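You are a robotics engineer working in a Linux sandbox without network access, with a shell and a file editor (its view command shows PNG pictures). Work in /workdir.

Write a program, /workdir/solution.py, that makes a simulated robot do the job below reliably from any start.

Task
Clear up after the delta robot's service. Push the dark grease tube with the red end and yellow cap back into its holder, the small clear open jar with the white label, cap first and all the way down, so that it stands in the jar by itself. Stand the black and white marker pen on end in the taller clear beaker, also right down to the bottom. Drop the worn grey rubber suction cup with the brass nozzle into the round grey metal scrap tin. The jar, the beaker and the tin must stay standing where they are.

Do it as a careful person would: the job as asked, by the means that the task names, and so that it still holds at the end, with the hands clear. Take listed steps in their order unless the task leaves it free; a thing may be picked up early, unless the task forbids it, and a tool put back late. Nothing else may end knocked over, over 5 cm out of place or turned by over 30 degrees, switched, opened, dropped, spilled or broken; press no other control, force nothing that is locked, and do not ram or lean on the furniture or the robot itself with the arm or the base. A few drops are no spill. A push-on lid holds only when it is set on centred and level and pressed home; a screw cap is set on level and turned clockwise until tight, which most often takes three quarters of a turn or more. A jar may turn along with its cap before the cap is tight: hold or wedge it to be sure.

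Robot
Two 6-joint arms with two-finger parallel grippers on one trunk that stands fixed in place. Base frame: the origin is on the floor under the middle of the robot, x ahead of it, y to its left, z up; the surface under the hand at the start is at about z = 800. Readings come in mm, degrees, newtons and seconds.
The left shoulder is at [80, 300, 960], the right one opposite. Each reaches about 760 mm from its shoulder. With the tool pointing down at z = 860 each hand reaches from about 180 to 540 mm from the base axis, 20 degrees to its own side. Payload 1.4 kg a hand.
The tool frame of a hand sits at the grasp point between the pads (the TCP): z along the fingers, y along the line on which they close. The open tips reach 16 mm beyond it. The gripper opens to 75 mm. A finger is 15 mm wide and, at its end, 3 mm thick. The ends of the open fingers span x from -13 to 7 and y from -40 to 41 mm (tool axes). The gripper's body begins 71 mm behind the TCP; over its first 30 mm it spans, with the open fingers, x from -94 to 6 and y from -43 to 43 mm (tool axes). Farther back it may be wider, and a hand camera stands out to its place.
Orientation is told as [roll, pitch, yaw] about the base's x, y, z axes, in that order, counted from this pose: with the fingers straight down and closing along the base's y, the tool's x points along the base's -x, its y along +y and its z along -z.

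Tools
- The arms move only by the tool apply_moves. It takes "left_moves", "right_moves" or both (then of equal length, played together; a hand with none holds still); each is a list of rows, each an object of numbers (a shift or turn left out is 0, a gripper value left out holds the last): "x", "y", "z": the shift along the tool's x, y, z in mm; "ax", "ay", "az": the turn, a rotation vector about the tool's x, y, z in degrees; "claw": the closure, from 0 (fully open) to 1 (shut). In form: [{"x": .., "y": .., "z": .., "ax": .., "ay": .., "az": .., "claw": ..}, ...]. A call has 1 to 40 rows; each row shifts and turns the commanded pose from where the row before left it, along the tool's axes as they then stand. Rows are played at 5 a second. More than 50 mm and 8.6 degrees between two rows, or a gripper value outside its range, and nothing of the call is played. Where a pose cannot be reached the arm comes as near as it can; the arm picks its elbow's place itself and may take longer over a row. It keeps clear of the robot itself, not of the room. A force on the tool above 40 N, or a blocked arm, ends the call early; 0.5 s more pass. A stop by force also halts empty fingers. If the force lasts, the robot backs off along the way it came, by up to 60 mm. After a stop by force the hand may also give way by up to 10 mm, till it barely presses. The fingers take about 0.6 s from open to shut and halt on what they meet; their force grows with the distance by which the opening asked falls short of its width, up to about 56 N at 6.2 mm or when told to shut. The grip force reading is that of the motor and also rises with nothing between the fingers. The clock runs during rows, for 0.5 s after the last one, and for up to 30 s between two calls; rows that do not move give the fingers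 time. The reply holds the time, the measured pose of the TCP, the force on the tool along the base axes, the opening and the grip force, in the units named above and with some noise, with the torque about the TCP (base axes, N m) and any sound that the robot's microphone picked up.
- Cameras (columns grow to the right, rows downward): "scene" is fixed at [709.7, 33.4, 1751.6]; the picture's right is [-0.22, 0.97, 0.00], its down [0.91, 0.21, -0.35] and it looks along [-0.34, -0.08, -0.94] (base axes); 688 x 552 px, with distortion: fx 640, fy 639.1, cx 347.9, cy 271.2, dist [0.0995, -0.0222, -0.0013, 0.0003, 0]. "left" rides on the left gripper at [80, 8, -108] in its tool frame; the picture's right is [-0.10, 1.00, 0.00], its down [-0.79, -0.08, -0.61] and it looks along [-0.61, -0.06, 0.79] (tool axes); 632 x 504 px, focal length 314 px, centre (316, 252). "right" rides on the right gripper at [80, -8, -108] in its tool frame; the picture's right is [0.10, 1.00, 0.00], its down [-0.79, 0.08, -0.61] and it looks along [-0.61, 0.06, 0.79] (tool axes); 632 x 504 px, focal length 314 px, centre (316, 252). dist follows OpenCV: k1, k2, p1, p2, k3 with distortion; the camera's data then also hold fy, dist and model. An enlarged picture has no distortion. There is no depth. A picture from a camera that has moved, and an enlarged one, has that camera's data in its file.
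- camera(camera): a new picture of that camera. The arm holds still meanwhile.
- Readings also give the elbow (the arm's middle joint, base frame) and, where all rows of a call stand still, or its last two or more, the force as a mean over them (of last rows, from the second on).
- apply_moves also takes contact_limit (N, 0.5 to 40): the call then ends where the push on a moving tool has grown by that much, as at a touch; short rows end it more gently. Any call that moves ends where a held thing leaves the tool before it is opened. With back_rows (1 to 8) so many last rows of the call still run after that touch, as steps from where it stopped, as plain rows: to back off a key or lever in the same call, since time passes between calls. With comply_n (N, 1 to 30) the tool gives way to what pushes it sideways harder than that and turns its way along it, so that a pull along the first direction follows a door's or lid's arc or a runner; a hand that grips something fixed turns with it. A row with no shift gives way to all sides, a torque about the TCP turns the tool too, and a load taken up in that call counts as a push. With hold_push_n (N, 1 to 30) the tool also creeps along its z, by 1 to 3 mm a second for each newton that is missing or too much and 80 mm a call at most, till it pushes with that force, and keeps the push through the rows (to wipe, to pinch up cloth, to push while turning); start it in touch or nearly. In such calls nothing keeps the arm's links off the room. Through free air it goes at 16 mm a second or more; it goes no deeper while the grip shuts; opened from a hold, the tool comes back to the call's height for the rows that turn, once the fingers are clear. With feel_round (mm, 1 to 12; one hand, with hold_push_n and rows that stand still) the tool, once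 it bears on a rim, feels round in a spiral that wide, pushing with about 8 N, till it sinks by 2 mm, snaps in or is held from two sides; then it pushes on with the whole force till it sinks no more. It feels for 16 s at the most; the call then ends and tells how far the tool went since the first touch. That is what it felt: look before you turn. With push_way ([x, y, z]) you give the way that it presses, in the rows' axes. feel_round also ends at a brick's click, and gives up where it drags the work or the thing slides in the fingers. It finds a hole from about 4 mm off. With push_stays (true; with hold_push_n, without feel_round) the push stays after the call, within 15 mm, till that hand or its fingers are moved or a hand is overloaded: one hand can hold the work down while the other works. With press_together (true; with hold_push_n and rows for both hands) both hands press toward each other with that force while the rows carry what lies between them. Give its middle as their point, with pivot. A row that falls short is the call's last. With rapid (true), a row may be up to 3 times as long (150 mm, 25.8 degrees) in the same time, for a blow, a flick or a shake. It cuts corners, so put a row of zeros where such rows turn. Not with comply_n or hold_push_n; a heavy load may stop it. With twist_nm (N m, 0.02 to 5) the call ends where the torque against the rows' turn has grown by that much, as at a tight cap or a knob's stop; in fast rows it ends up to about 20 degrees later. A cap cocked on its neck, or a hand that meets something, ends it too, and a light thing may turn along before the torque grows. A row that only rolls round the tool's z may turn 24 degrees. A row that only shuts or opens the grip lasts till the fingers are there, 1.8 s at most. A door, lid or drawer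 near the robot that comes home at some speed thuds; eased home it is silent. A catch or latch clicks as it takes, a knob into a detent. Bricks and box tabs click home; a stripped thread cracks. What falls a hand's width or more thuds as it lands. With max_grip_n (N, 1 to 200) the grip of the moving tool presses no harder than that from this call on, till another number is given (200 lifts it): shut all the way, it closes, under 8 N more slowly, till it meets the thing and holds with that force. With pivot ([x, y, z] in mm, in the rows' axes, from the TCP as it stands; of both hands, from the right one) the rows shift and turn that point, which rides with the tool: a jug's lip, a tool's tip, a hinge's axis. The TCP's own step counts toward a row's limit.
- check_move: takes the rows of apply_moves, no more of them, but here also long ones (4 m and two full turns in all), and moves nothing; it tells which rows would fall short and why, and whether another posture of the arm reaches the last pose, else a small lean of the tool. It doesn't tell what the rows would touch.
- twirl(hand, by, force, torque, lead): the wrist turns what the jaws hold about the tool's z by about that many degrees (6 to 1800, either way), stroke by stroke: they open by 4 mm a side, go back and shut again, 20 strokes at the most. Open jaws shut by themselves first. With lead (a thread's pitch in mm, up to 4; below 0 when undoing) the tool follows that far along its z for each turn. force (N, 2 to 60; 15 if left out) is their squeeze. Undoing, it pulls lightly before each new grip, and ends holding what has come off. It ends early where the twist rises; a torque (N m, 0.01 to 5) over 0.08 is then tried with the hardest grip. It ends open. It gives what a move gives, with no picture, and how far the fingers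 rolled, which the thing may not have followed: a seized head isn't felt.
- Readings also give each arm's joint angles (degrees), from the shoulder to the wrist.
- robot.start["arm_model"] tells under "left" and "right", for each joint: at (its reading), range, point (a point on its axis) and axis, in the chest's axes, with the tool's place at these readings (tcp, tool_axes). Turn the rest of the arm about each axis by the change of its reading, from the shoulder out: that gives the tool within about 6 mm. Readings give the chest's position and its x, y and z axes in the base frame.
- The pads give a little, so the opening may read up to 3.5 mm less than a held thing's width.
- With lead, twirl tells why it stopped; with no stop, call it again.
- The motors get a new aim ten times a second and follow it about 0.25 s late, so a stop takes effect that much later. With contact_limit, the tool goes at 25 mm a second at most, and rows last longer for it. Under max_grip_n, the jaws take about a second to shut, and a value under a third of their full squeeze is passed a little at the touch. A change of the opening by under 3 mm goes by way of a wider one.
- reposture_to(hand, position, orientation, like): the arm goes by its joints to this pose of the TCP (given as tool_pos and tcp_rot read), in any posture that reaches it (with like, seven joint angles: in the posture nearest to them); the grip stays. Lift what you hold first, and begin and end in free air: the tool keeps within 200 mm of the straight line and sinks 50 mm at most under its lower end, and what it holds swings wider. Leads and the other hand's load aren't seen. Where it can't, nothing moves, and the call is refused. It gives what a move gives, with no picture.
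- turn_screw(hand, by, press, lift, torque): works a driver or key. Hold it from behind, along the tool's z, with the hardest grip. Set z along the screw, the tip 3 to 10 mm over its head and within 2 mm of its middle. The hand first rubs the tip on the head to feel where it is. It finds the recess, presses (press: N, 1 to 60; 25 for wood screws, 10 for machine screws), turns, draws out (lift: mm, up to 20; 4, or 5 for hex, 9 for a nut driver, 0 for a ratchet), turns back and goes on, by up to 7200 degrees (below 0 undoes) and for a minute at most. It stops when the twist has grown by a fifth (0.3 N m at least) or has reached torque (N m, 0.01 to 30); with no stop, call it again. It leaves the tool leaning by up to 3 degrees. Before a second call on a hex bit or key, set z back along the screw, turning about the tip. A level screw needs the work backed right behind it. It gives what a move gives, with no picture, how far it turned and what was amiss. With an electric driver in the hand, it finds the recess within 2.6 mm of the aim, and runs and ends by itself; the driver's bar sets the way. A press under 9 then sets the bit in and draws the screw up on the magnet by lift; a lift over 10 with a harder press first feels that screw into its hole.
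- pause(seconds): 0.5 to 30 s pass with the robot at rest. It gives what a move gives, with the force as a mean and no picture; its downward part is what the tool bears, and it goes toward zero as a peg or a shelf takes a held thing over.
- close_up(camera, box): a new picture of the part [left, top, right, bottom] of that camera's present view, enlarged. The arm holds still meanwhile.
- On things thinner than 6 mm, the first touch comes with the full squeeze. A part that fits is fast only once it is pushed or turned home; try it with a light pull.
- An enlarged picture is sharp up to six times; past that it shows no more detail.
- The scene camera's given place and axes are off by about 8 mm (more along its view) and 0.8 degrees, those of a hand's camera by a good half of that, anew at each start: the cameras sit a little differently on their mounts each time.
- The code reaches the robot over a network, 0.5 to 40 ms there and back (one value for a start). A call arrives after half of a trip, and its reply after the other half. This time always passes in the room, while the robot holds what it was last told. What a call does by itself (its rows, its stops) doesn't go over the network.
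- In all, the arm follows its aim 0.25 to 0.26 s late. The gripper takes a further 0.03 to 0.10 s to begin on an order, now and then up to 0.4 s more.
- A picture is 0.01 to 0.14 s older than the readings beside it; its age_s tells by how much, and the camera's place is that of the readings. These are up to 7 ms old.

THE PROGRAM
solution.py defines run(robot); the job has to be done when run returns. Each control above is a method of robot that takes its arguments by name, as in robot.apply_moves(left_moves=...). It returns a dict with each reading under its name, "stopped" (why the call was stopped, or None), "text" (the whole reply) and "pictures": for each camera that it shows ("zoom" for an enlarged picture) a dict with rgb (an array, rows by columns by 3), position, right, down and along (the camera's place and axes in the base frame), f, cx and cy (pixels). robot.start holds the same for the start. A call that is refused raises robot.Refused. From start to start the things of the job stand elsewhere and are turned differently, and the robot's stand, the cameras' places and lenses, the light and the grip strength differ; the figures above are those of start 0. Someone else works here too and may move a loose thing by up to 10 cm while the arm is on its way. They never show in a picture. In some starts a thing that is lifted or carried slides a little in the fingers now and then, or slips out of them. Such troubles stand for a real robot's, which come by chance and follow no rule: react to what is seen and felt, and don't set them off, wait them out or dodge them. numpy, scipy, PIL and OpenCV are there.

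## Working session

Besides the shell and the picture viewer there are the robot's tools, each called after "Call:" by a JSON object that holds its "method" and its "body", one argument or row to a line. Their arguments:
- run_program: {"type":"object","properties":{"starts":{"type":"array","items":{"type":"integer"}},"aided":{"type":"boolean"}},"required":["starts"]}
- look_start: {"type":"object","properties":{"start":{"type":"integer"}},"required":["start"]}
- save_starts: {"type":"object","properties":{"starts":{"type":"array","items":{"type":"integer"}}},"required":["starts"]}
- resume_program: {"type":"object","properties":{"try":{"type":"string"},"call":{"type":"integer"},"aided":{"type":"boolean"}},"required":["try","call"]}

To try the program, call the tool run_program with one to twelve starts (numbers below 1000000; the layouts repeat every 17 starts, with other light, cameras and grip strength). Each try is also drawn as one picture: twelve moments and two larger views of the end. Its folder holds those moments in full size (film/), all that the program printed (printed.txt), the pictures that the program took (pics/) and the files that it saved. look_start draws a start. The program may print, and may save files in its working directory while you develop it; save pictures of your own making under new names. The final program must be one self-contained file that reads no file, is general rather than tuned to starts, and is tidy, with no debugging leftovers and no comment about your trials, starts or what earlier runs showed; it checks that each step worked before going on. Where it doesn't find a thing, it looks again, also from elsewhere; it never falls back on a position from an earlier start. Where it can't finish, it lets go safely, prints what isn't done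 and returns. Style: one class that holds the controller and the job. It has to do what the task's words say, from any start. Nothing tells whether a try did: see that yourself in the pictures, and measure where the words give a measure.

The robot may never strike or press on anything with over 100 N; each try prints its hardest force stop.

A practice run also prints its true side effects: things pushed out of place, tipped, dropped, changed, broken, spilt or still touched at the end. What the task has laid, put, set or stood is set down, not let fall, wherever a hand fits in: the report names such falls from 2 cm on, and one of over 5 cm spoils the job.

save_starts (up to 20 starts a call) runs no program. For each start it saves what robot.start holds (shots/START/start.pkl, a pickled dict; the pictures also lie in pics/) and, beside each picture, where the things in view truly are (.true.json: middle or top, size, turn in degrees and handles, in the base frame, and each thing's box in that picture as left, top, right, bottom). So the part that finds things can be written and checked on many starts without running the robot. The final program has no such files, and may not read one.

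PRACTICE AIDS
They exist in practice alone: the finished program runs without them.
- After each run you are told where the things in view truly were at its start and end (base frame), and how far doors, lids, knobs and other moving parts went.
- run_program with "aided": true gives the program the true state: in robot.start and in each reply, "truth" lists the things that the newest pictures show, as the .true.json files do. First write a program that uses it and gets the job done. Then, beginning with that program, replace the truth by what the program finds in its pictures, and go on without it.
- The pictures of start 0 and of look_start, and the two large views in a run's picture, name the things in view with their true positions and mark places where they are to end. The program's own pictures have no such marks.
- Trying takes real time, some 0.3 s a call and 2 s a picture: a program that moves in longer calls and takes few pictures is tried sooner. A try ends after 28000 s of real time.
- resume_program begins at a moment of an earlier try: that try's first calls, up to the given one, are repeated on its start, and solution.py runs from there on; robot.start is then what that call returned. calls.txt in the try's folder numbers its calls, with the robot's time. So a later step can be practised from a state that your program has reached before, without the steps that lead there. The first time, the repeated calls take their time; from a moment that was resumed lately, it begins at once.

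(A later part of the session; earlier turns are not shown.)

Call:
{"method": "run_program", "body": {
  "starts": [1020,1021,1022,1023,1024,1025,1026,1027,1028],
  "aided": false
}}

```text
start 1020: the program ran to its end; ended at 170 s after 143 calls; force stops 0; side effects: none; picture: runs/017_start1020/film.png
truly, at the start (base frame, mm): grease tube middle [420.0, 150.0, 875.0], turned -90.0 degrees; nut jar middle [480.0, 20.0, 834.0], turned -90.0 degrees; worn suction cup middle [551.0, -209.0, 823.0], turned 54.0 degrees; scrap tin middle [653.0, -75.0, 830.0], turned -160.0 degrees; marker pen middle [370.0, -120.0, 809.0], turned -90.0 degrees; water beaker middle [506.0, -97.0, 850.0], turned 136.0 degrees; down key middle [538.0, -342.0, 867.0], slid to -0.0 (shut 0.0, open 4.0); out key middle [530.0, -435.0, 867.0], slid to -0.0 (shut 0.0, open 4.0); jog-left key middle [574.0, -392.0, 867.0], slid to -0.0 (shut 0.0, open 4.0); red reject tray middle [590.0, 300.0, 815.0], turned -93.0 degrees; up key middle [608.0, -342.0, 867.0], slid to -0.0 (shut 0.0, open 4.0); spray bottle middle [550.0, 460.0, 935.0], turned -10.0 degrees; jog-right key middle [574.0, -478.0, 867.0], slid to -0.0 (shut 0.0, open 4.0); in key middle [616.0, -435.0, 867.0], slid to -0.0 (shut 0.0, open 4.0); sample tile middle [590.0, 135.0, 809.0], turned -89.0 degrees; blue tile tray middle [590.0, 135.0, 815.0], turned -88.0 degrees
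truly, at the end (base frame, mm): grease tube middle [483.0, 16.0, 879.0], turned -30.0 degrees; nut jar middle [480.0, 20.0, 834.0], turned -90.0 degrees; worn suction cup middle [671.0, -70.0, 837.0], turned 88.0 degrees; scrap tin middle [653.0, -75.0, 830.0], turned -160.0 degrees; marker pen middle [507.0, -97.0, 871.0], turned 13.0 degrees; water beaker middle [506.0, -97.0, 850.0], turned 136.0 degrees; spray bottle trigger middle [514.0, 466.0, 1025.0], turned to -0.0 degrees (shut 0.0, open 20.0); down key middle [538.0, -342.0, 867.0], slid to -0.0 (shut 0.0, open 4.0); out key middle [530.0, -435.0, 867.0], slid to -0.0 (shut 0.0, open 4.0); jog-left key middle [574.0, -392.0, 867.0], slid to -0.0 (shut 0.0, open 4.0); spray bottle middle [550.0, 460.0, 935.0], turned -10.0 degrees; up key middle [608.0, -342.0, 867.0], slid to -0.0 (shut 0.0, open 4.0); red reject tray middle [590.0, 300.0, 815.0], turned -93.0 degrees; jog-right key middle [574.0, -478.0, 867.0], slid to -0.0 (shut 0.0, open 4.0); home key middle [538.0, -530.0, 867.0], slid to -0.0 (shut 0.0, open 4.0); in key middle [616.0, -435.0, 867.0], slid to -0.0 (shut 0.0, open 4.0)
truly, parts that move: down key slides from 0 (shut) to 4 (open) mm: -0 at the start, -0 to -0 on the way, -0 at the end; out key slides from 0 (shut) to 4 (open) mm: -0 at the start, -0 to -0 on the way, -0 at the end; jog-left key slides from 0 (shut) to 4 (open) mm: -0 at the start, -0 to -0 on the way, -0 at the end; up key slides from 0 (shut) to 4 (open) mm: -0 at the start, -0 to -0 on the way, -0 at the end; jog-right key slides from 0 (shut) to 4 (open) mm: -0 at the start, -0 to -0 on the way, -0 at the end; in key slides from 0 (shut) to 4 (open) mm: -0 at the start, -0 to -0 on the way, -0 at the end; home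 key slides from 0 (shut) to 4 (open) mm: -0 at the start, -0 to -0 on the way, -0 at the end; turn key slides from 0 (shut) to 4 (open) mm: -0 at the start, -0 to -0 on the way, -0 at the end

start 1021: the program ran to its end; ended at 213 s after 166 calls; force stops 0; side effects: none; picture: runs/017_start1021/film.png
truly, at the start (base frame, mm): grease tube middle [420.0, 200.0, 875.0], turned -90.0 degrees; nut jar middle [480.0, 70.0, 834.0], turned -90.0 degrees; worn suction cup middle [473.0, -233.0, 823.0], turned 51.0 degrees; scrap tin middle [719.0, -103.0, 830.0], turned -131.0 degrees; marker pen middle [370.0, -70.0, 809.0], turned -90.0 degrees; water beaker middle [569.0, -111.0, 850.0], turned -166.0 degrees; down key middle [538.0, -292.0, 867.0], slid to -0.0 (shut 0.0, open 4.0); out key middle [530.0, -385.0, 867.0], slid to -0.0 (shut 0.0, open 4.0); jog-left key middle [574.0, -342.0, 867.0], slid to -0.0 (shut 0.0, open 4.0); up key middle [608.0, -292.0, 867.0], slid to -0.0 (shut 0.0, open 4.0); red reject tray middle [590.0, 350.0, 815.0], turned -93.0 degrees; jog-right key middle [574.0, -428.0, 867.0], slid to -0.0 (shut 0.0, open 4.0); home key middle [538.0, -480.0, 867.0], slid to -0.0 (shut 0.0, open 4.0); in key middle [616.0, -385.0, 867.0], slid to -0.0 (shut 0.0, open 4.0); sample tile middle [590.0, 185.0, 809.0], turned -89.0 degrees; blue tile tray middle [590.0, 185.0, 815.0], turned -88.0 degrees
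truly, at the end (base frame, mm): grease tube middle [483.0, 68.0, 879.0], turned -10.0 degrees; nut jar middle [480.0, 70.0, 834.0], turned -90.0 degrees; worn suction cup middle [725.0, -99.0, 835.0], turned 133.0 degrees; scrap tin middle [719.0, -102.0, 830.0], turned -131.0 degrees; marker pen middle [574.0, -112.0, 871.0], turned 22.0 degrees; water beaker middle [569.0, -111.0, 850.0], turned -166.0 degrees; down key middle [538.0, -292.0, 867.0], slid to -0.0 (shut 0.0, open 4.0); out key middle [530.0, -385.0, 867.0], slid to -0.0 (shut 0.0, open 4.0); spray bottle trigger middle [514.0, 516.0, 1025.0], turned to -0.0 degrees (shut 0.0, open 20.0); jog-left key middle [574.0, -342.0, 867.0], slid to -0.0 (shut 0.0, open 4.0); home key middle [538.0, -480.0, 867.0], slid to -0.0 (shut 0.0, open 4.0); jog-right key middle [574.0, -428.0, 867.0], slid to -0.0 (shut 0.0, open 4.0); up key middle [608.0, -292.0, 867.0], slid to -0.0 (shut 0.0, open 4.0); spray bottle middle [550.0, 510.0, 935.0], turned -10.0 degrees; red reject tray middle [590.0, 350.0, 815.0], turned -93.0 degrees; in key middle [616.0, -385.0, 867.0], slid to -0.0 (shut 0.0, open 4.0)
truly, parts that move: down key slides from 0 (shut) to 4 (open) mm: -0 at the start, -0 to -0 on the way, -0 at the end; out key slides from 0 (shut) to 4 (open) mm: -0 at the start, -0 to -0 on the way, -0 at the end; jog-left key slides from 0 (shut) to 4 (open) mm: -0 at the start, -0 to -0 on the way, -0 at the end; up key slides from 0 (shut) to 4 (open) mm: -0 at the start, -0 to -0 on the way, -0 at the end; jog-right key slides from 0 (shut) to 4 (open) mm: -0 at the start, -0 to -0 on the way, -0 at the end; home key slides from 0 (shut) to 4 (open) mm: -0 at the start, -0 to -0 on the way, -0 at the end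; in key slides from 0 (shut) to 4 (open) mm: -0 at the start, -0 to -0 on the way, -0 at the end; turn key slides from 0 (shut) to 4 (open) mm: -0 at the start, -0 to -0 on the way, -0 at the end

start 1022: the program ran to its end; ended at 179 s after 151 calls; force stops 0; side effects: none; picture: runs/017_start1022/film.png
truly, at the start (base frame, mm): grease tube middle [420.0, 200.0, 875.0], turned -90.0 degrees; nut jar middle [480.0, 70.0, 834.0], turned -90.0 degrees; worn suction cup middle [562.0, -187.0, 823.0], turned 107.0 degrees; scrap tin middle [630.0, 42.0, 830.0], turned 1.0 degrees; marker pen middle [370.0, -70.0, 809.0], turned -90.0 degrees; water beaker middle [473.0, -95.0, 850.0], turned 72.0 degrees; down key middle [538.0, -292.0, 867.0], slid to -0.0 (shut 0.0, open 4.0); out key middle [530.0, -385.0, 867.0], slid to -0.0 (shut 0.0, open 4.0); jog-left key middle [574.0, -342.0, 867.0], slid to -0.0 (shut 0.0, open 4.0); red reject tray middle [590.0, 350.0, 815.0], turned -93.0 degrees; up key middle [608.0, -292.0, 867.0], slid to -0.0 (shut 0.0, open 4.0); jog-right key middle [574.0, -428.0, 867.0], slid to -0.0 (shut 0.0, open 4.0); home key middle [538.0, -480.0, 867.0], slid to -0.0 (shut 0.0, open 4.0); in key middle [616.0, -385.0, 867.0], slid to -0.0 (shut 0.0, open 4.0); sample tile middle [590.0, 185.0, 809.0], turned -89.0 degrees; blue tile tray middle [590.0, 185.0, 815.0], turned -88.0 degrees
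truly, at the end (base frame, mm): grease tube middle [481.0, 69.0, 879.0], turned -30.0 degrees; nut jar middle [480.0, 70.0, 834.0], turned -90.0 degrees; worn suction cup middle [648.0, 44.0, 837.0], turned 135.0 degrees; scrap tin middle [630.0, 42.0, 830.0], turned 1.0 degrees; marker pen middle [475.0, -95.0, 871.0], turned 35.0 degrees; water beaker middle [473.0, -95.0, 850.0], turned 72.0 degrees; down key middle [538.0, -292.0, 867.0], slid to -0.0 (shut 0.0, open 4.0); out key middle [530.0, -385.0, 867.0], slid to -0.0 (shut 0.0, open 4.0); spray bottle trigger middle [514.0, 516.0, 1025.0], turned to -0.0 degrees (shut 0.0, open 20.0); jog-left key middle [574.0, -342.0, 867.0], slid to -0.0 (shut 0.0, open 4.0); home key middle [538.0, -480.0, 867.0], slid to -0.0 (shut 0.0, open 4.0); jog-right key middle [574.0, -428.0, 867.0], slid to -0.0 (shut 0.0, open 4.0); up key middle [608.0, -292.0, 867.0], slid to -0.0 (shut 0.0, open 4.0); spray bottle middle [550.0, 510.0, 935.0], turned -10.0 degrees; red reject tray middle [590.0, 350.0, 815.0], turned -93.0 degrees; sample tile middle [590.0, 185.0, 809.0], turned -89.0 degrees
truly, parts that move: down key slides from 0 (shut) to 4 (open) mm: -0 at the start, -0 to -0 on the way, -0 at the end; out key slides from 0 (shut) to 4 (open) mm: -0 at the start, -0 to -0 on the way, -0 at the end; jog-left key slides from 0 (shut) to 4 (open) mm: -0 at the start, -0 to -0 on the way, -0 at the end; up key slides from 0 (shut) to 4 (open) mm: -0 at the start, -0 to -0 on the way, -0 at the end; jog-right key slides from 0 (shut) to 4 (open) mm: -0 at the start, -0 to -0 on the way, -0 at the end; home key slides from 0 (shut) to 4 (open) mm: -0 at the start, -0 to -0 on the way, -0 at the end; in key slides from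 0 (shut) to 4 (open) mm: -0 at the start, -0 to -0 on the way, -0 at the end; turn key slides from 0 (shut) to 4 (open) mm: -0 at the start, -0 to -0 on the way, -0 at the end

start 1023: the program ran to its end; ended at 202 s after 148 calls; force stops 0; side effects: none; picture: runs/017_start1023/film.png
truly, at the start (base frame, mm): grease tube middle [420.0, 200.0, 875.0], turned -90.0 degrees; nut jar middle [480.0, 70.0, 834.0], turned -90.0 degrees; worn suction cup middle [579.0, -135.0, 823.0], turned -68.0 degrees; scrap tin middle [683.0, -10.0, 830.0], turned -148.0 degrees; marker pen middle [370.0, -70.0, 809.0], turned -90.0 degrees; water beaker middle [476.0, -103.0, 850.0], turned 61.0 degrees; down key middle [538.0, -292.0, 867.0], slid to -0.0 (shut 0.0, open 4.0); out key middle [530.0, -385.0, 867.0], slid to -0.0 (shut 0.0, open 4.0); jog-left key middle [574.0, -342.0, 867.0], slid to -0.0 (shut 0.0, open 4.0); up key middle [608.0, -292.0, 867.0], slid to -0.0 (shut 0.0, open 4.0); red reject tray middle [590.0, 350.0, 815.0], turned -93.0 degrees; jog-right key middle [574.0, -428.0, 867.0], slid to -0.0 (shut 0.0, open 4.0); home key middle [538.0, -480.0, 867.0], slid to -0.0 (shut 0.0, open 4.0); in key middle [616.0, -385.0, 867.0], slid to -0.0 (shut 0.0, open 4.0); sample tile middle [590.0, 185.0, 809.0], turned -89.0 degrees; blue tile tray middle [590.0, 185.0, 815.0], turned -88.0 degrees
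truly, at the end (base frame, mm): grease tube middle [481.0, 70.0, 879.0], turned -31.0 degrees; nut jar middle [480.0, 70.0, 834.0], turned -90.0 degrees; worn suction cup middle [700.0, -4.0, 837.0], turned -131.0 degrees; scrap tin middle [684.0, -10.0, 830.0], turned -148.0 degrees; marker pen middle [478.0, -103.0, 871.0], turned 24.0 degrees; water beaker middle [476.0, -103.0, 850.0], turned 61.0 degrees; down key middle [538.0, -292.0, 867.0], slid to -0.0 (shut 0.0, open 4.0); out key middle [530.0, -385.0, 867.0], slid to -0.0 (shut 0.0, open 4.0); spray bottle trigger middle [514.0, 516.0, 1025.0], turned to -0.0 degrees (shut 0.0, open 20.0); jog-left key middle [574.0, -342.0, 867.0], slid to -0.0 (shut 0.0, open 4.0); home key middle [538.0, -480.0, 867.0], slid to -0.0 (shut 0.0, open 4.0); jog-right key middle [574.0, -428.0, 867.0], slid to -0.0 (shut 0.0, open 4.0); up key middle [608.0, -292.0, 867.0], slid to -0.0 (shut 0.0, open 4.0); spray bottle middle [550.0, 510.0, 935.0], turned -10.0 degrees; red reject tray middle [590.0, 350.0, 815.0], turned -93.0 degrees; in key middle [616.0, -385.0, 867.0], slid to -0.0 (shut 0.0, open 4.0)
truly, parts that move: down key slides from 0 (shut) to 4 (open) mm: -0 at the start, -0 to -0 on the way, -0 at the end; out key slides from 0 (shut) to 4 (open) mm: -0 at the start, -0 to -0 on the way, -0 at the end; jog-left key slides from 0 (shut) to 4 (open) mm: -0 at the start, -0 to -0 on the way, -0 at the end; up key slides from 0 (shut) to 4 (open) mm: -0 at the start, -0 to -0 on the way, -0 at the end; jog-right key slides from 0 (shut) to 4 (open) mm: -0 at the start, -0 to -0 on the way, -0 at the end; home key slides from 0 (shut) to 4 (open) mm: -0 at the start, -0 to -0 on the way, -0 at the end;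 in key slides from 0 (shut) to 4 (open) mm: -0 at the start, -0 to -0 on the way, -0 at the end; turn key slides from 0 (shut) to 4 (open) mm: -0 at the start, -0 to -0 on the way, -0 at the end

start 1024: the program ran to its end; ended at 167 s after 136 calls; force stops 0; side effects: none; picture: runs/017_start1024/film.png
truly, at the start (base frame, mm): grease tube middle [420.0, 200.0, 875.0], turned -90.0 degrees; nut jar middle [480.0, 70.0, 834.0], turned -90.0 degrees; worn suction cup middle [526.0, -177.0, 823.0], turned 81.0 degrees; scrap tin middle [641.0, -113.0, 830.0], turned -102.0 degrees; marker pen middle [370.0, -70.0, 809.0], turned -90.0 degrees; water beaker middle [473.0, -85.0, 850.0], turned -157.0 degrees; down key middle [538.0, -292.0, 867.0], slid to -0.0 (shut 0.0, open 4.0); jog-left key middle [574.0, -342.0, 867.0], slid to -0.0 (shut 0.0, open 4.0); up key middle [608.0, -292.0, 867.0], slid to -0.0 (shut 0.0, open 4.0); red reject tray middle [590.0, 350.0, 815.0], turned -93.0 degrees; home key middle [538.0, -480.0, 867.0], slid to -0.0 (shut 0.0, open 4.0); sample tile middle [590.0, 185.0, 809.0], turned -89.0 degrees; blue tile tray middle [590.0, 185.0, 815.0], turned -88.0 degrees; spray bottle middle [550.0, 510.0, 935.0], turned -10.0 degrees; turn key middle [602.0, -480.0, 867.0], slid to -0.0 (shut 0.0, open 4.0); cycle stop key middle [538.0, -535.0, 867.0], slid to -0.0 (shut 0.0, open 4.0)
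truly, at the end (base frame, mm): grease tube middle [483.0, 67.0, 879.0], turned -30.0 degrees; nut jar middle [480.0, 70.0, 834.0], turned -90.0 degrees; worn suction cup middle [651.0, -110.0, 838.0], turned 72.0 degrees; scrap tin middle [641.0, -113.0, 830.0], turned -102.0 degrees; marker pen middle [477.0, -86.0, 871.0], turned 33.0 degrees; water beaker middle [473.0, -85.0, 850.0], turned -157.0 degrees; down key middle [538.0, -292.0, 867.0], slid to -0.0 (shut 0.0, open 4.0); out key middle [530.0, -385.0, 867.0], slid to -0.0 (shut 0.0, open 4.0); spray bottle trigger middle [514.0, 516.0, 1025.0], turned to -0.0 degrees (shut 0.0, open 20.0); jog-left key middle [574.0, -342.0, 867.0], slid to -0.0 (shut 0.0, open 4.0); home key middle [538.0, -480.0, 867.0], slid to -0.0 (shut 0.0, open 4.0); up key middle [608.0, -292.0, 867.0], slid to -0.0 (shut 0.0, open 4.0); jog-right key middle [574.0, -428.0, 867.0], slid to -0.0 (shut 0.0, open 4.0); spray bottle middle [550.0, 510.0, 935.0], turned -10.0 degrees; in key middle [616.0, -385.0, 867.0], slid to -0.0 (shut 0.0, open 4.0); red reject tray middle [590.0, 350.0, 815.0], turned -93.0 degrees
truly, parts that move: down key slides from 0 (shut) to 4 (open) mm: -0 at the start, -0 to -0 on the way, -0 at the end; jog-left key slides from 0 (shut) to 4 (open) mm: -0 at the start, -0 to -0 on the way, -0 at the end; up key slides from 0 (shut) to 4 (open) mm: -0 at the start, -0 to -0 on the way, -0 at the end; home key slides from 0 (shut) to 4 (open) mm: -0 at the start, -0 to -0 on the way, -0 at the end; turn key slides from 0 (shut) to 4 (open) mm: -0 at the start, -0 to -0 on the way, -0 at the end; cycle stop key slides from 0 (shut) to 4 (open) mm: -0 at the start, -0 to -0 on the way, -0 at the end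; start key slides from 0 (shut) to 4 (open) mm: -0 at the start, -0 to -0 on the way, -0 at the end; reset key slides from 0 (shut) to 4 (open) mm: -0 at the start, -0 to -0 on the way, -0 at the end

start 1025: the program ran to its end; ended at 176 s after 145 calls; force stops 0; side effects: none; picture: runs/017_start1025/film.png
truly, at the start (base frame, mm): grease tube middle [420.0, 200.0, 875.0], turned -90.0 degrees; nut jar middle [480.0, 70.0, 834.0], turned -90.0 degrees; worn suction cup middle [568.0, -163.0, 823.0], turned -99.0 degrees; scrap tin middle [728.0, -80.0, 830.0], turned 142.0 degrees; marker pen middle [370.0, -70.0, 809.0], turned -90.0 degrees; water beaker middle [595.0, -22.0, 850.0], turned -52.0 degrees; down key middle [538.0, -292.0, 867.0], slid to -0.0 (shut 0.0, open 4.0); out key middle [530.0, -385.0, 867.0], slid to -0.0 (shut 0.0, open 4.0); jog-left key middle [574.0, -342.0, 867.0], slid to -0.0 (shut 0.0, open 4.0); red reject tray middle [590.0, 350.0, 815.0], turned -93.0 degrees; up key middle [608.0, -292.0, 867.0], slid to -0.0 (shut 0.0, open 4.0); jog-right key middle [574.0, -428.0, 867.0], slid to -0.0 (shut 0.0, open 4.0); home key middle [538.0, -480.0, 867.0], slid to -0.0 (shut 0.0, open 4.0); in key middle [616.0, -385.0, 867.0], slid to -0.0 (shut 0.0, open 4.0); sample tile middle [590.0, 185.0, 809.0], turned -89.0 degrees; blue tile tray middle [590.0, 185.0, 815.0], turned -88.0 degrees
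truly, at the end (base frame, mm): grease tube middle [482.0, 68.0, 879.0], turned -30.0 degrees; nut jar middle [480.0, 70.0, 834.0], turned -90.0 degrees; worn suction cup middle [739.0, -75.0, 838.0], turned -95.0 degrees; scrap tin middle [729.0, -80.0, 830.0], turned 141.0 degrees; marker pen middle [595.0, -20.0, 871.0], turned 33.0 degrees; water beaker middle [594.0, -23.0, 850.0], turned -54.0 degrees; down key middle [538.0, -292.0, 867.0], slid to -0.0 (shut 0.0, open 4.0); out key middle [530.0, -385.0, 867.0], slid to -0.0 (shut 0.0, open 4.0); spray bottle trigger middle [514.0, 516.0, 1025.0], turned to -0.0 degrees (shut 0.0, open 20.0); jog-left key middle [574.0, -342.0, 867.0], slid to -0.0 (shut 0.0, open 4.0); home key middle [538.0, -480.0, 867.0], slid to -0.0 (shut 0.0, open 4.0); up key middle [608.0, -292.0, 867.0], slid to -0.0 (shut 0.0, open 4.0); jog-right key middle [574.0, -428.0, 867.0], slid to -0.0 (shut 0.0, open 4.0); spray bottle middle [550.0, 510.0, 935.0], turned -10.0 degrees; in key middle [616.0, -385.0, 867.0], slid to -0.0 (shut 0.0, open 4.0); red reject tray middle [590.0, 350.0, 815.0], turned -93.0 degrees
truly, parts that move: down key slides from 0 (shut) to 4 (open) mm: -0 at the start, -0 to -0 on the way, -0 at the end; out key slides from 0 (shut) to 4 (open) mm: -0 at the start, -0 to -0 on the way, -0 at the end; jog-left key slides from 0 (shut) to 4 (open) mm: -0 at the start, -0 to -0 on the way, -0 at the end; up key slides from 0 (shut) to 4 (open) mm: -0 at the start, -0 to -0 on the way, -0 at the end; jog-right key slides from 0 (shut) to 4 (open) mm: -0 at the start, -0 to -0 on the way, -0 at the end; home key slides from 0 (shut) to 4 (open) mm: -0 at the start, -0 to -0 on the way, -0 at the end; in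 key slides from 0 (shut) to 4 (open) mm: -0 at the start, -0 to -0 on the way, -0 at the end; turn key slides from 0 (shut) to 4 (open) mm: -0 at the start, -0 to -0 on the way, -0 at the end

start 1026: the program ran to its end; ended at 195 s after 159 calls; force stops 0; side effects: none; picture: runs/017_start1026/film.png
truly, at the start (base frame, mm): grease tube middle [420.0, 200.0, 875.0], turned -90.0 degrees; nut jar middle [480.0, 70.0, 834.0], turned -90.0 degrees; worn suction cup middle [597.0, -211.0, 823.0], turned -100.0 degrees; scrap tin middle [685.0, -67.0, 830.0], turned 9.0 degrees; marker pen middle [370.0, -70.0, 809.0], turned -90.0 degrees; water beaker middle [511.0, -40.0, 850.0], turned 8.0 degrees; down key middle [538.0, -292.0, 867.0], slid to -0.0 (shut 0.0, open 4.0); out key middle [530.0, -385.0, 867.0], slid to -0.0 (shut 0.0, open 4.0); jog-left key middle [574.0, -342.0, 867.0], slid to -0.0 (shut 0.0, open 4.0); up key middle [608.0, -292.0, 867.0], slid to -0.0 (shut 0.0, open 4.0); red reject tray middle [590.0, 350.0, 815.0], turned -93.0 degrees; jog-right key middle [574.0, -428.0, 867.0], slid to -0.0 (shut 0.0, open 4.0); home key middle [538.0, -480.0, 867.0], slid to -0.0 (shut 0.0, open 4.0); in key middle [616.0, -385.0, 867.0], slid to -0.0 (shut 0.0, open 4.0); sample tile middle [590.0, 185.0, 809.0], turned -89.0 degrees; blue tile tray middle [590.0, 185.0, 815.0], turned -88.0 degrees
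truly, at the end (base frame, mm): grease tube middle [485.0, 67.0, 879.0], turned -29.0 degrees; nut jar middle [480.0, 70.0, 834.0], turned -90.0 degrees; worn suction cup middle [692.0, -67.0, 838.0], turned 113.0 degrees; scrap tin middle [685.0, -67.0, 830.0], turned 9.0 degrees; marker pen middle [512.0, -39.0, 871.0], turned 35.0 degrees; water beaker middle [511.0, -40.0, 850.0], turned 8.0 degrees; down key middle [538.0, -292.0, 867.0], slid to -0.0 (shut 0.0, open 4.0); out key middle [530.0, -385.0, 867.0], slid to -0.0 (shut 0.0, open 4.0); spray bottle trigger middle [514.0, 516.0, 1025.0], turned to -0.0 degrees (shut 0.0, open 20.0); jog-left key middle [574.0, -342.0, 867.0], slid to -0.0 (shut 0.0, open 4.0); home key middle [538.0, -480.0, 867.0], slid to -0.0 (shut 0.0, open 4.0); jog-right key middle [574.0, -428.0, 867.0], slid to -0.0 (shut 0.0, open 4.0); up key middle [608.0, -292.0, 867.0], slid to -0.0 (shut 0.0, open 4.0); spray bottle middle [550.0, 510.0, 935.0], turned -10.0 degrees; in key middle [616.0, -385.0, 867.0], slid to -0.0 (shut 0.0, open 4.0); red reject tray middle [590.0, 350.0, 815.0], turned -93.0 degrees
truly, parts that move: down key slides from 0 (shut) to 4 (open) mm: -0 at the start, -0 to -0 on the way, -0 at the end; out key slides from 0 (shut) to 4 (open) mm: -0 at the start, -0 to -0 on the way, -0 at the end; jog-left key slides from 0 (shut) to 4 (open) mm: -0 at the start, -0 to -0 on the way, -0 at the end; up key slides from 0 (shut) to 4 (open) mm: -0 at the start, -0 to -0 on the way, -0 at the end; jog-right key slides from 0 (shut) to 4 (open) mm: -0 at the start, -0 to -0 on the way, -0 at the end; home key slides from 0 (shut) to 4 (open) mm: -0 at the start, -0 to -0 on the way, -0 at the end; in key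 slides from 0 (shut) to 4 (open) mm: -0 at the start, -0 to -0 on the way, -0 at the end; turn key slides from 0 (shut) to 4 (open) mm: -0 at the start, -0 to -0 on the way, -0 at the end

start 1027: the program ran to its end; ended at 204 s after 150 calls; force stops 0; side effects: none; picture: runs/017_start1027/film.png
truly, at the start (base frame, mm): grease tube middle [420.0, 250.0, 875.0], turned -90.0 degrees; nut jar middle [480.0, 120.0, 834.0], turned -90.0 degrees; worn suction cup middle [519.0, -153.0, 823.0], turned 87.0 degrees; scrap tin middle [592.0, 58.0, 830.0], turned 105.0 degrees; marker pen middle [370.0, -20.0, 809.0], turned -90.0 degrees; water beaker middle [609.0, -103.0, 850.0], turned 22.0 degrees; out key middle [530.0, -335.0, 867.0], slid to -0.0 (shut 0.0, open 4.0); down key middle [538.0, -242.0, 867.0], slid to -0.0 (shut 0.0, open 4.0); jog-left key middle [574.0, -292.0, 867.0], slid to -0.0 (shut 0.0, open 4.0); up key middle [608.0, -242.0, 867.0], slid to -0.0 (shut 0.0, open 4.0); in key middle [616.0, -335.0, 867.0], slid to -0.0 (shut 0.0, open 4.0); cycle stop key middle [538.0, -485.0, 867.0], slid to -0.0 (shut 0.0, open 4.0); start key middle [602.0, -485.0, 867.0], slid to -0.0 (shut 0.0, open 4.0); reset key middle [538.0, -540.0, 867.0], slid to -0.0 (shut 0.0, open 4.0); sample tile middle [590.0, 235.0, 809.0], turned -89.0 degrees; blue tile tray middle [590.0, 235.0, 815.0], turned -88.0 degrees
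truly, at the end (base frame, mm): grease tube middle [482.0, 122.0, 879.0], turned -140.0 degrees; nut jar middle [480.0, 120.0, 834.0], turned -90.0 degrees; worn suction cup middle [598.0, 57.0, 838.0], turned 154.0 degrees; scrap tin middle [592.0, 58.0, 830.0], turned 105.0 degrees; marker pen middle [612.0, -104.0, 871.0], turned 23.0 degrees; water beaker middle [609.0, -103.0, 850.0], turned 22.0 degrees; out key middle [530.0, -335.0, 867.0], slid to -0.0 (shut 0.0, open 4.0); down key middle [538.0, -242.0, 867.0], slid to -0.0 (shut 0.0, open 4.0); jog-left key middle [574.0, -292.0, 867.0], slid to -0.0 (shut 0.0, open 4.0); home key middle [538.0, -430.0, 867.0], slid to -0.0 (shut 0.0, open 4.0); jog-right key middle [574.0, -378.0, 867.0], slid to -0.0 (shut 0.0, open 4.0); cycle stop key middle [538.0, -485.0, 867.0], slid to -0.0 (shut 0.0, open 4.0); up key middle [608.0, -242.0, 867.0], slid to -0.0 (shut 0.0, open 4.0); spray bottle trigger middle [514.0, 566.0, 1025.0], turned to -0.0 degrees (shut 0.0, open 20.0); in key middle [616.0, -335.0, 867.0], slid to -0.0 (shut 0.0, open 4.0); sample tile middle [590.0, 235.0, 809.0], turned -89.0 degrees
truly, parts that move: out key slides from 0 (shut) to 4 (open) mm: -0 at the start, -0 to -0 on the way, -0 at the end; down key slides from 0 (shut) to 4 (open) mm: -0 at the start, -0 to -0 on the way, -0 at the end; jog-left key slides from 0 (shut) to 4 (open) mm: -0 at the start, -0 to -0 on the way, -0 at the end; up key slides from 0 (shut) to 4 (open) mm: -0 at the start, -0 to -0 on the way, -0 at the end; in key slides from 0 (shut) to 4 (open) mm: -0 at the start, -0 to -0 on the way, -0 at the end; cycle stop key slides from 0 (shut) to 4 (open) mm: -0 at the start, -0 to -0 on the way, -0 at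 the end; start key slides from 0 (shut) to 4 (open) mm: -0 at the start, -0 to -0 on the way, -0 at the end; reset key slides from 0 (shut) to 4 (open) mm: -0 at the start, -0 to -0 on the way, -0 at the end

start 1028: the program ran to its end; ended at 204 s after 164 calls; force stops 0; side effects: none; picture: runs/017_start1028/film.png
truly, at the start (base frame, mm): grease tube middle [420.0, 250.0, 875.0], turned -90.0 degrees; nut jar middle [480.0, 120.0, 834.0], turned -90.0 degrees; worn suction cup middle [478.0, -81.0, 823.0], turned 115.0 degrees; scrap tin middle [579.0, 2.0, 830.0], turned -174.0 degrees; marker pen middle [370.0, -20.0, 809.0], turned -90.0 degrees; water beaker middle [577.0, -124.0, 850.0], turned -123.0 degrees; out key middle [530.0, -335.0, 867.0], slid to -0.0 (shut 0.0, open 4.0); down key middle [538.0, -242.0, 867.0], slid to -0.0 (shut 0.0, open 4.0); jog-left key middle [574.0, -292.0, 867.0], slid to -0.0 (shut 0.0, open 4.0); jog-right key middle [574.0, -378.0, 867.0], slid to -0.0 (shut 0.0, open 4.0); up key middle [608.0, -242.0, 867.0], slid to -0.0 (shut 0.0, open 4.0); in key middle [616.0, -335.0, 867.0], slid to -0.0 (shut 0.0, open 4.0); cycle stop key middle [538.0, -485.0, 867.0], slid to -0.0 (shut 0.0, open 4.0); start key middle [602.0, -485.0, 867.0], slid to -0.0 (shut 0.0, open 4.0); sample tile middle [590.0, 235.0, 809.0], turned -89.0 degrees; blue tile tray middle [590.0, 235.0, 815.0], turned -88.0 degrees
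truly, at the end (base frame, mm): grease tube middle [481.0, 122.0, 879.0], turned -140.0 degrees; nut jar middle [480.0, 120.0, 834.0], turned -90.0 degrees; worn suction cup middle [588.0, 9.0, 838.0], turned 130.0 degrees; scrap tin middle [580.0, 2.0, 830.0], turned -174.0 degrees; marker pen middle [560.0, -114.0, 871.0], turned 144.0 degrees; water beaker middle [574.0, -123.0, 850.0], turned -127.0 degrees; out key middle [530.0, -335.0, 867.0], slid to -0.0 (shut 0.0, open 4.0); down key middle [538.0, -242.0, 867.0], slid to -0.0 (shut 0.0, open 4.0); jog-left key middle [574.0, -292.0, 867.0], slid to -0.0 (shut 0.0, open 4.0); home key middle [538.0, -430.0, 867.0], slid to -0.0 (shut 0.0, open 4.0); jog-right key middle [574.0, -378.0, 867.0], slid to -0.0 (shut 0.0, open 4.0); cycle stop key middle [538.0, -485.0, 867.0], slid to -0.0 (shut 0.0, open 4.0); up key middle [608.0, -242.0, 867.0], slid to -0.0 (shut 0.0, open 4.0); spray bottle trigger middle [514.0, 566.0, 1025.0], turned to -0.0 degrees (shut 0.0, open 20.0); in key middle [616.0, -335.0, 867.0], slid to -0.0 (shut 0.0, open 4.0); sample tile middle [590.0, 235.0, 809.0], turned -89.0 degrees
truly, parts that move: out key slides from 0 (shut) to 4 (open) mm: -0 at the start, -0 to -0 on the way, -0 at the end; down key slides from 0 (shut) to 4 (open) mm: -0 at the start, -0 to -0 on the way, -0 at the end; jog-left key slides from 0 (shut) to 4 (open) mm: -0 at the start, -0 to -0 on the way, -0 at the end; jog-right key slides from 0 (shut) to 4 (open) mm: -0 at the start, -0 to -0 on the way, -0 at the end; up key slides from 0 (shut) to 4 (open) mm: -0 at the start, -0 to -0 on the way, -0 at the end; in key slides from 0 (shut) to 4 (open) mm: -0 at the start, -0 to -0 on the way, -0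 at the end; cycle stop key slides from 0 (shut) to 4 (open) mm: -0 at the start, -0 to -0 on the way, -0 at the end; start key slides from 0 (shut) to 4 (open) mm: -0 at the start, -0 to -0 on the way, -0 at the end
```

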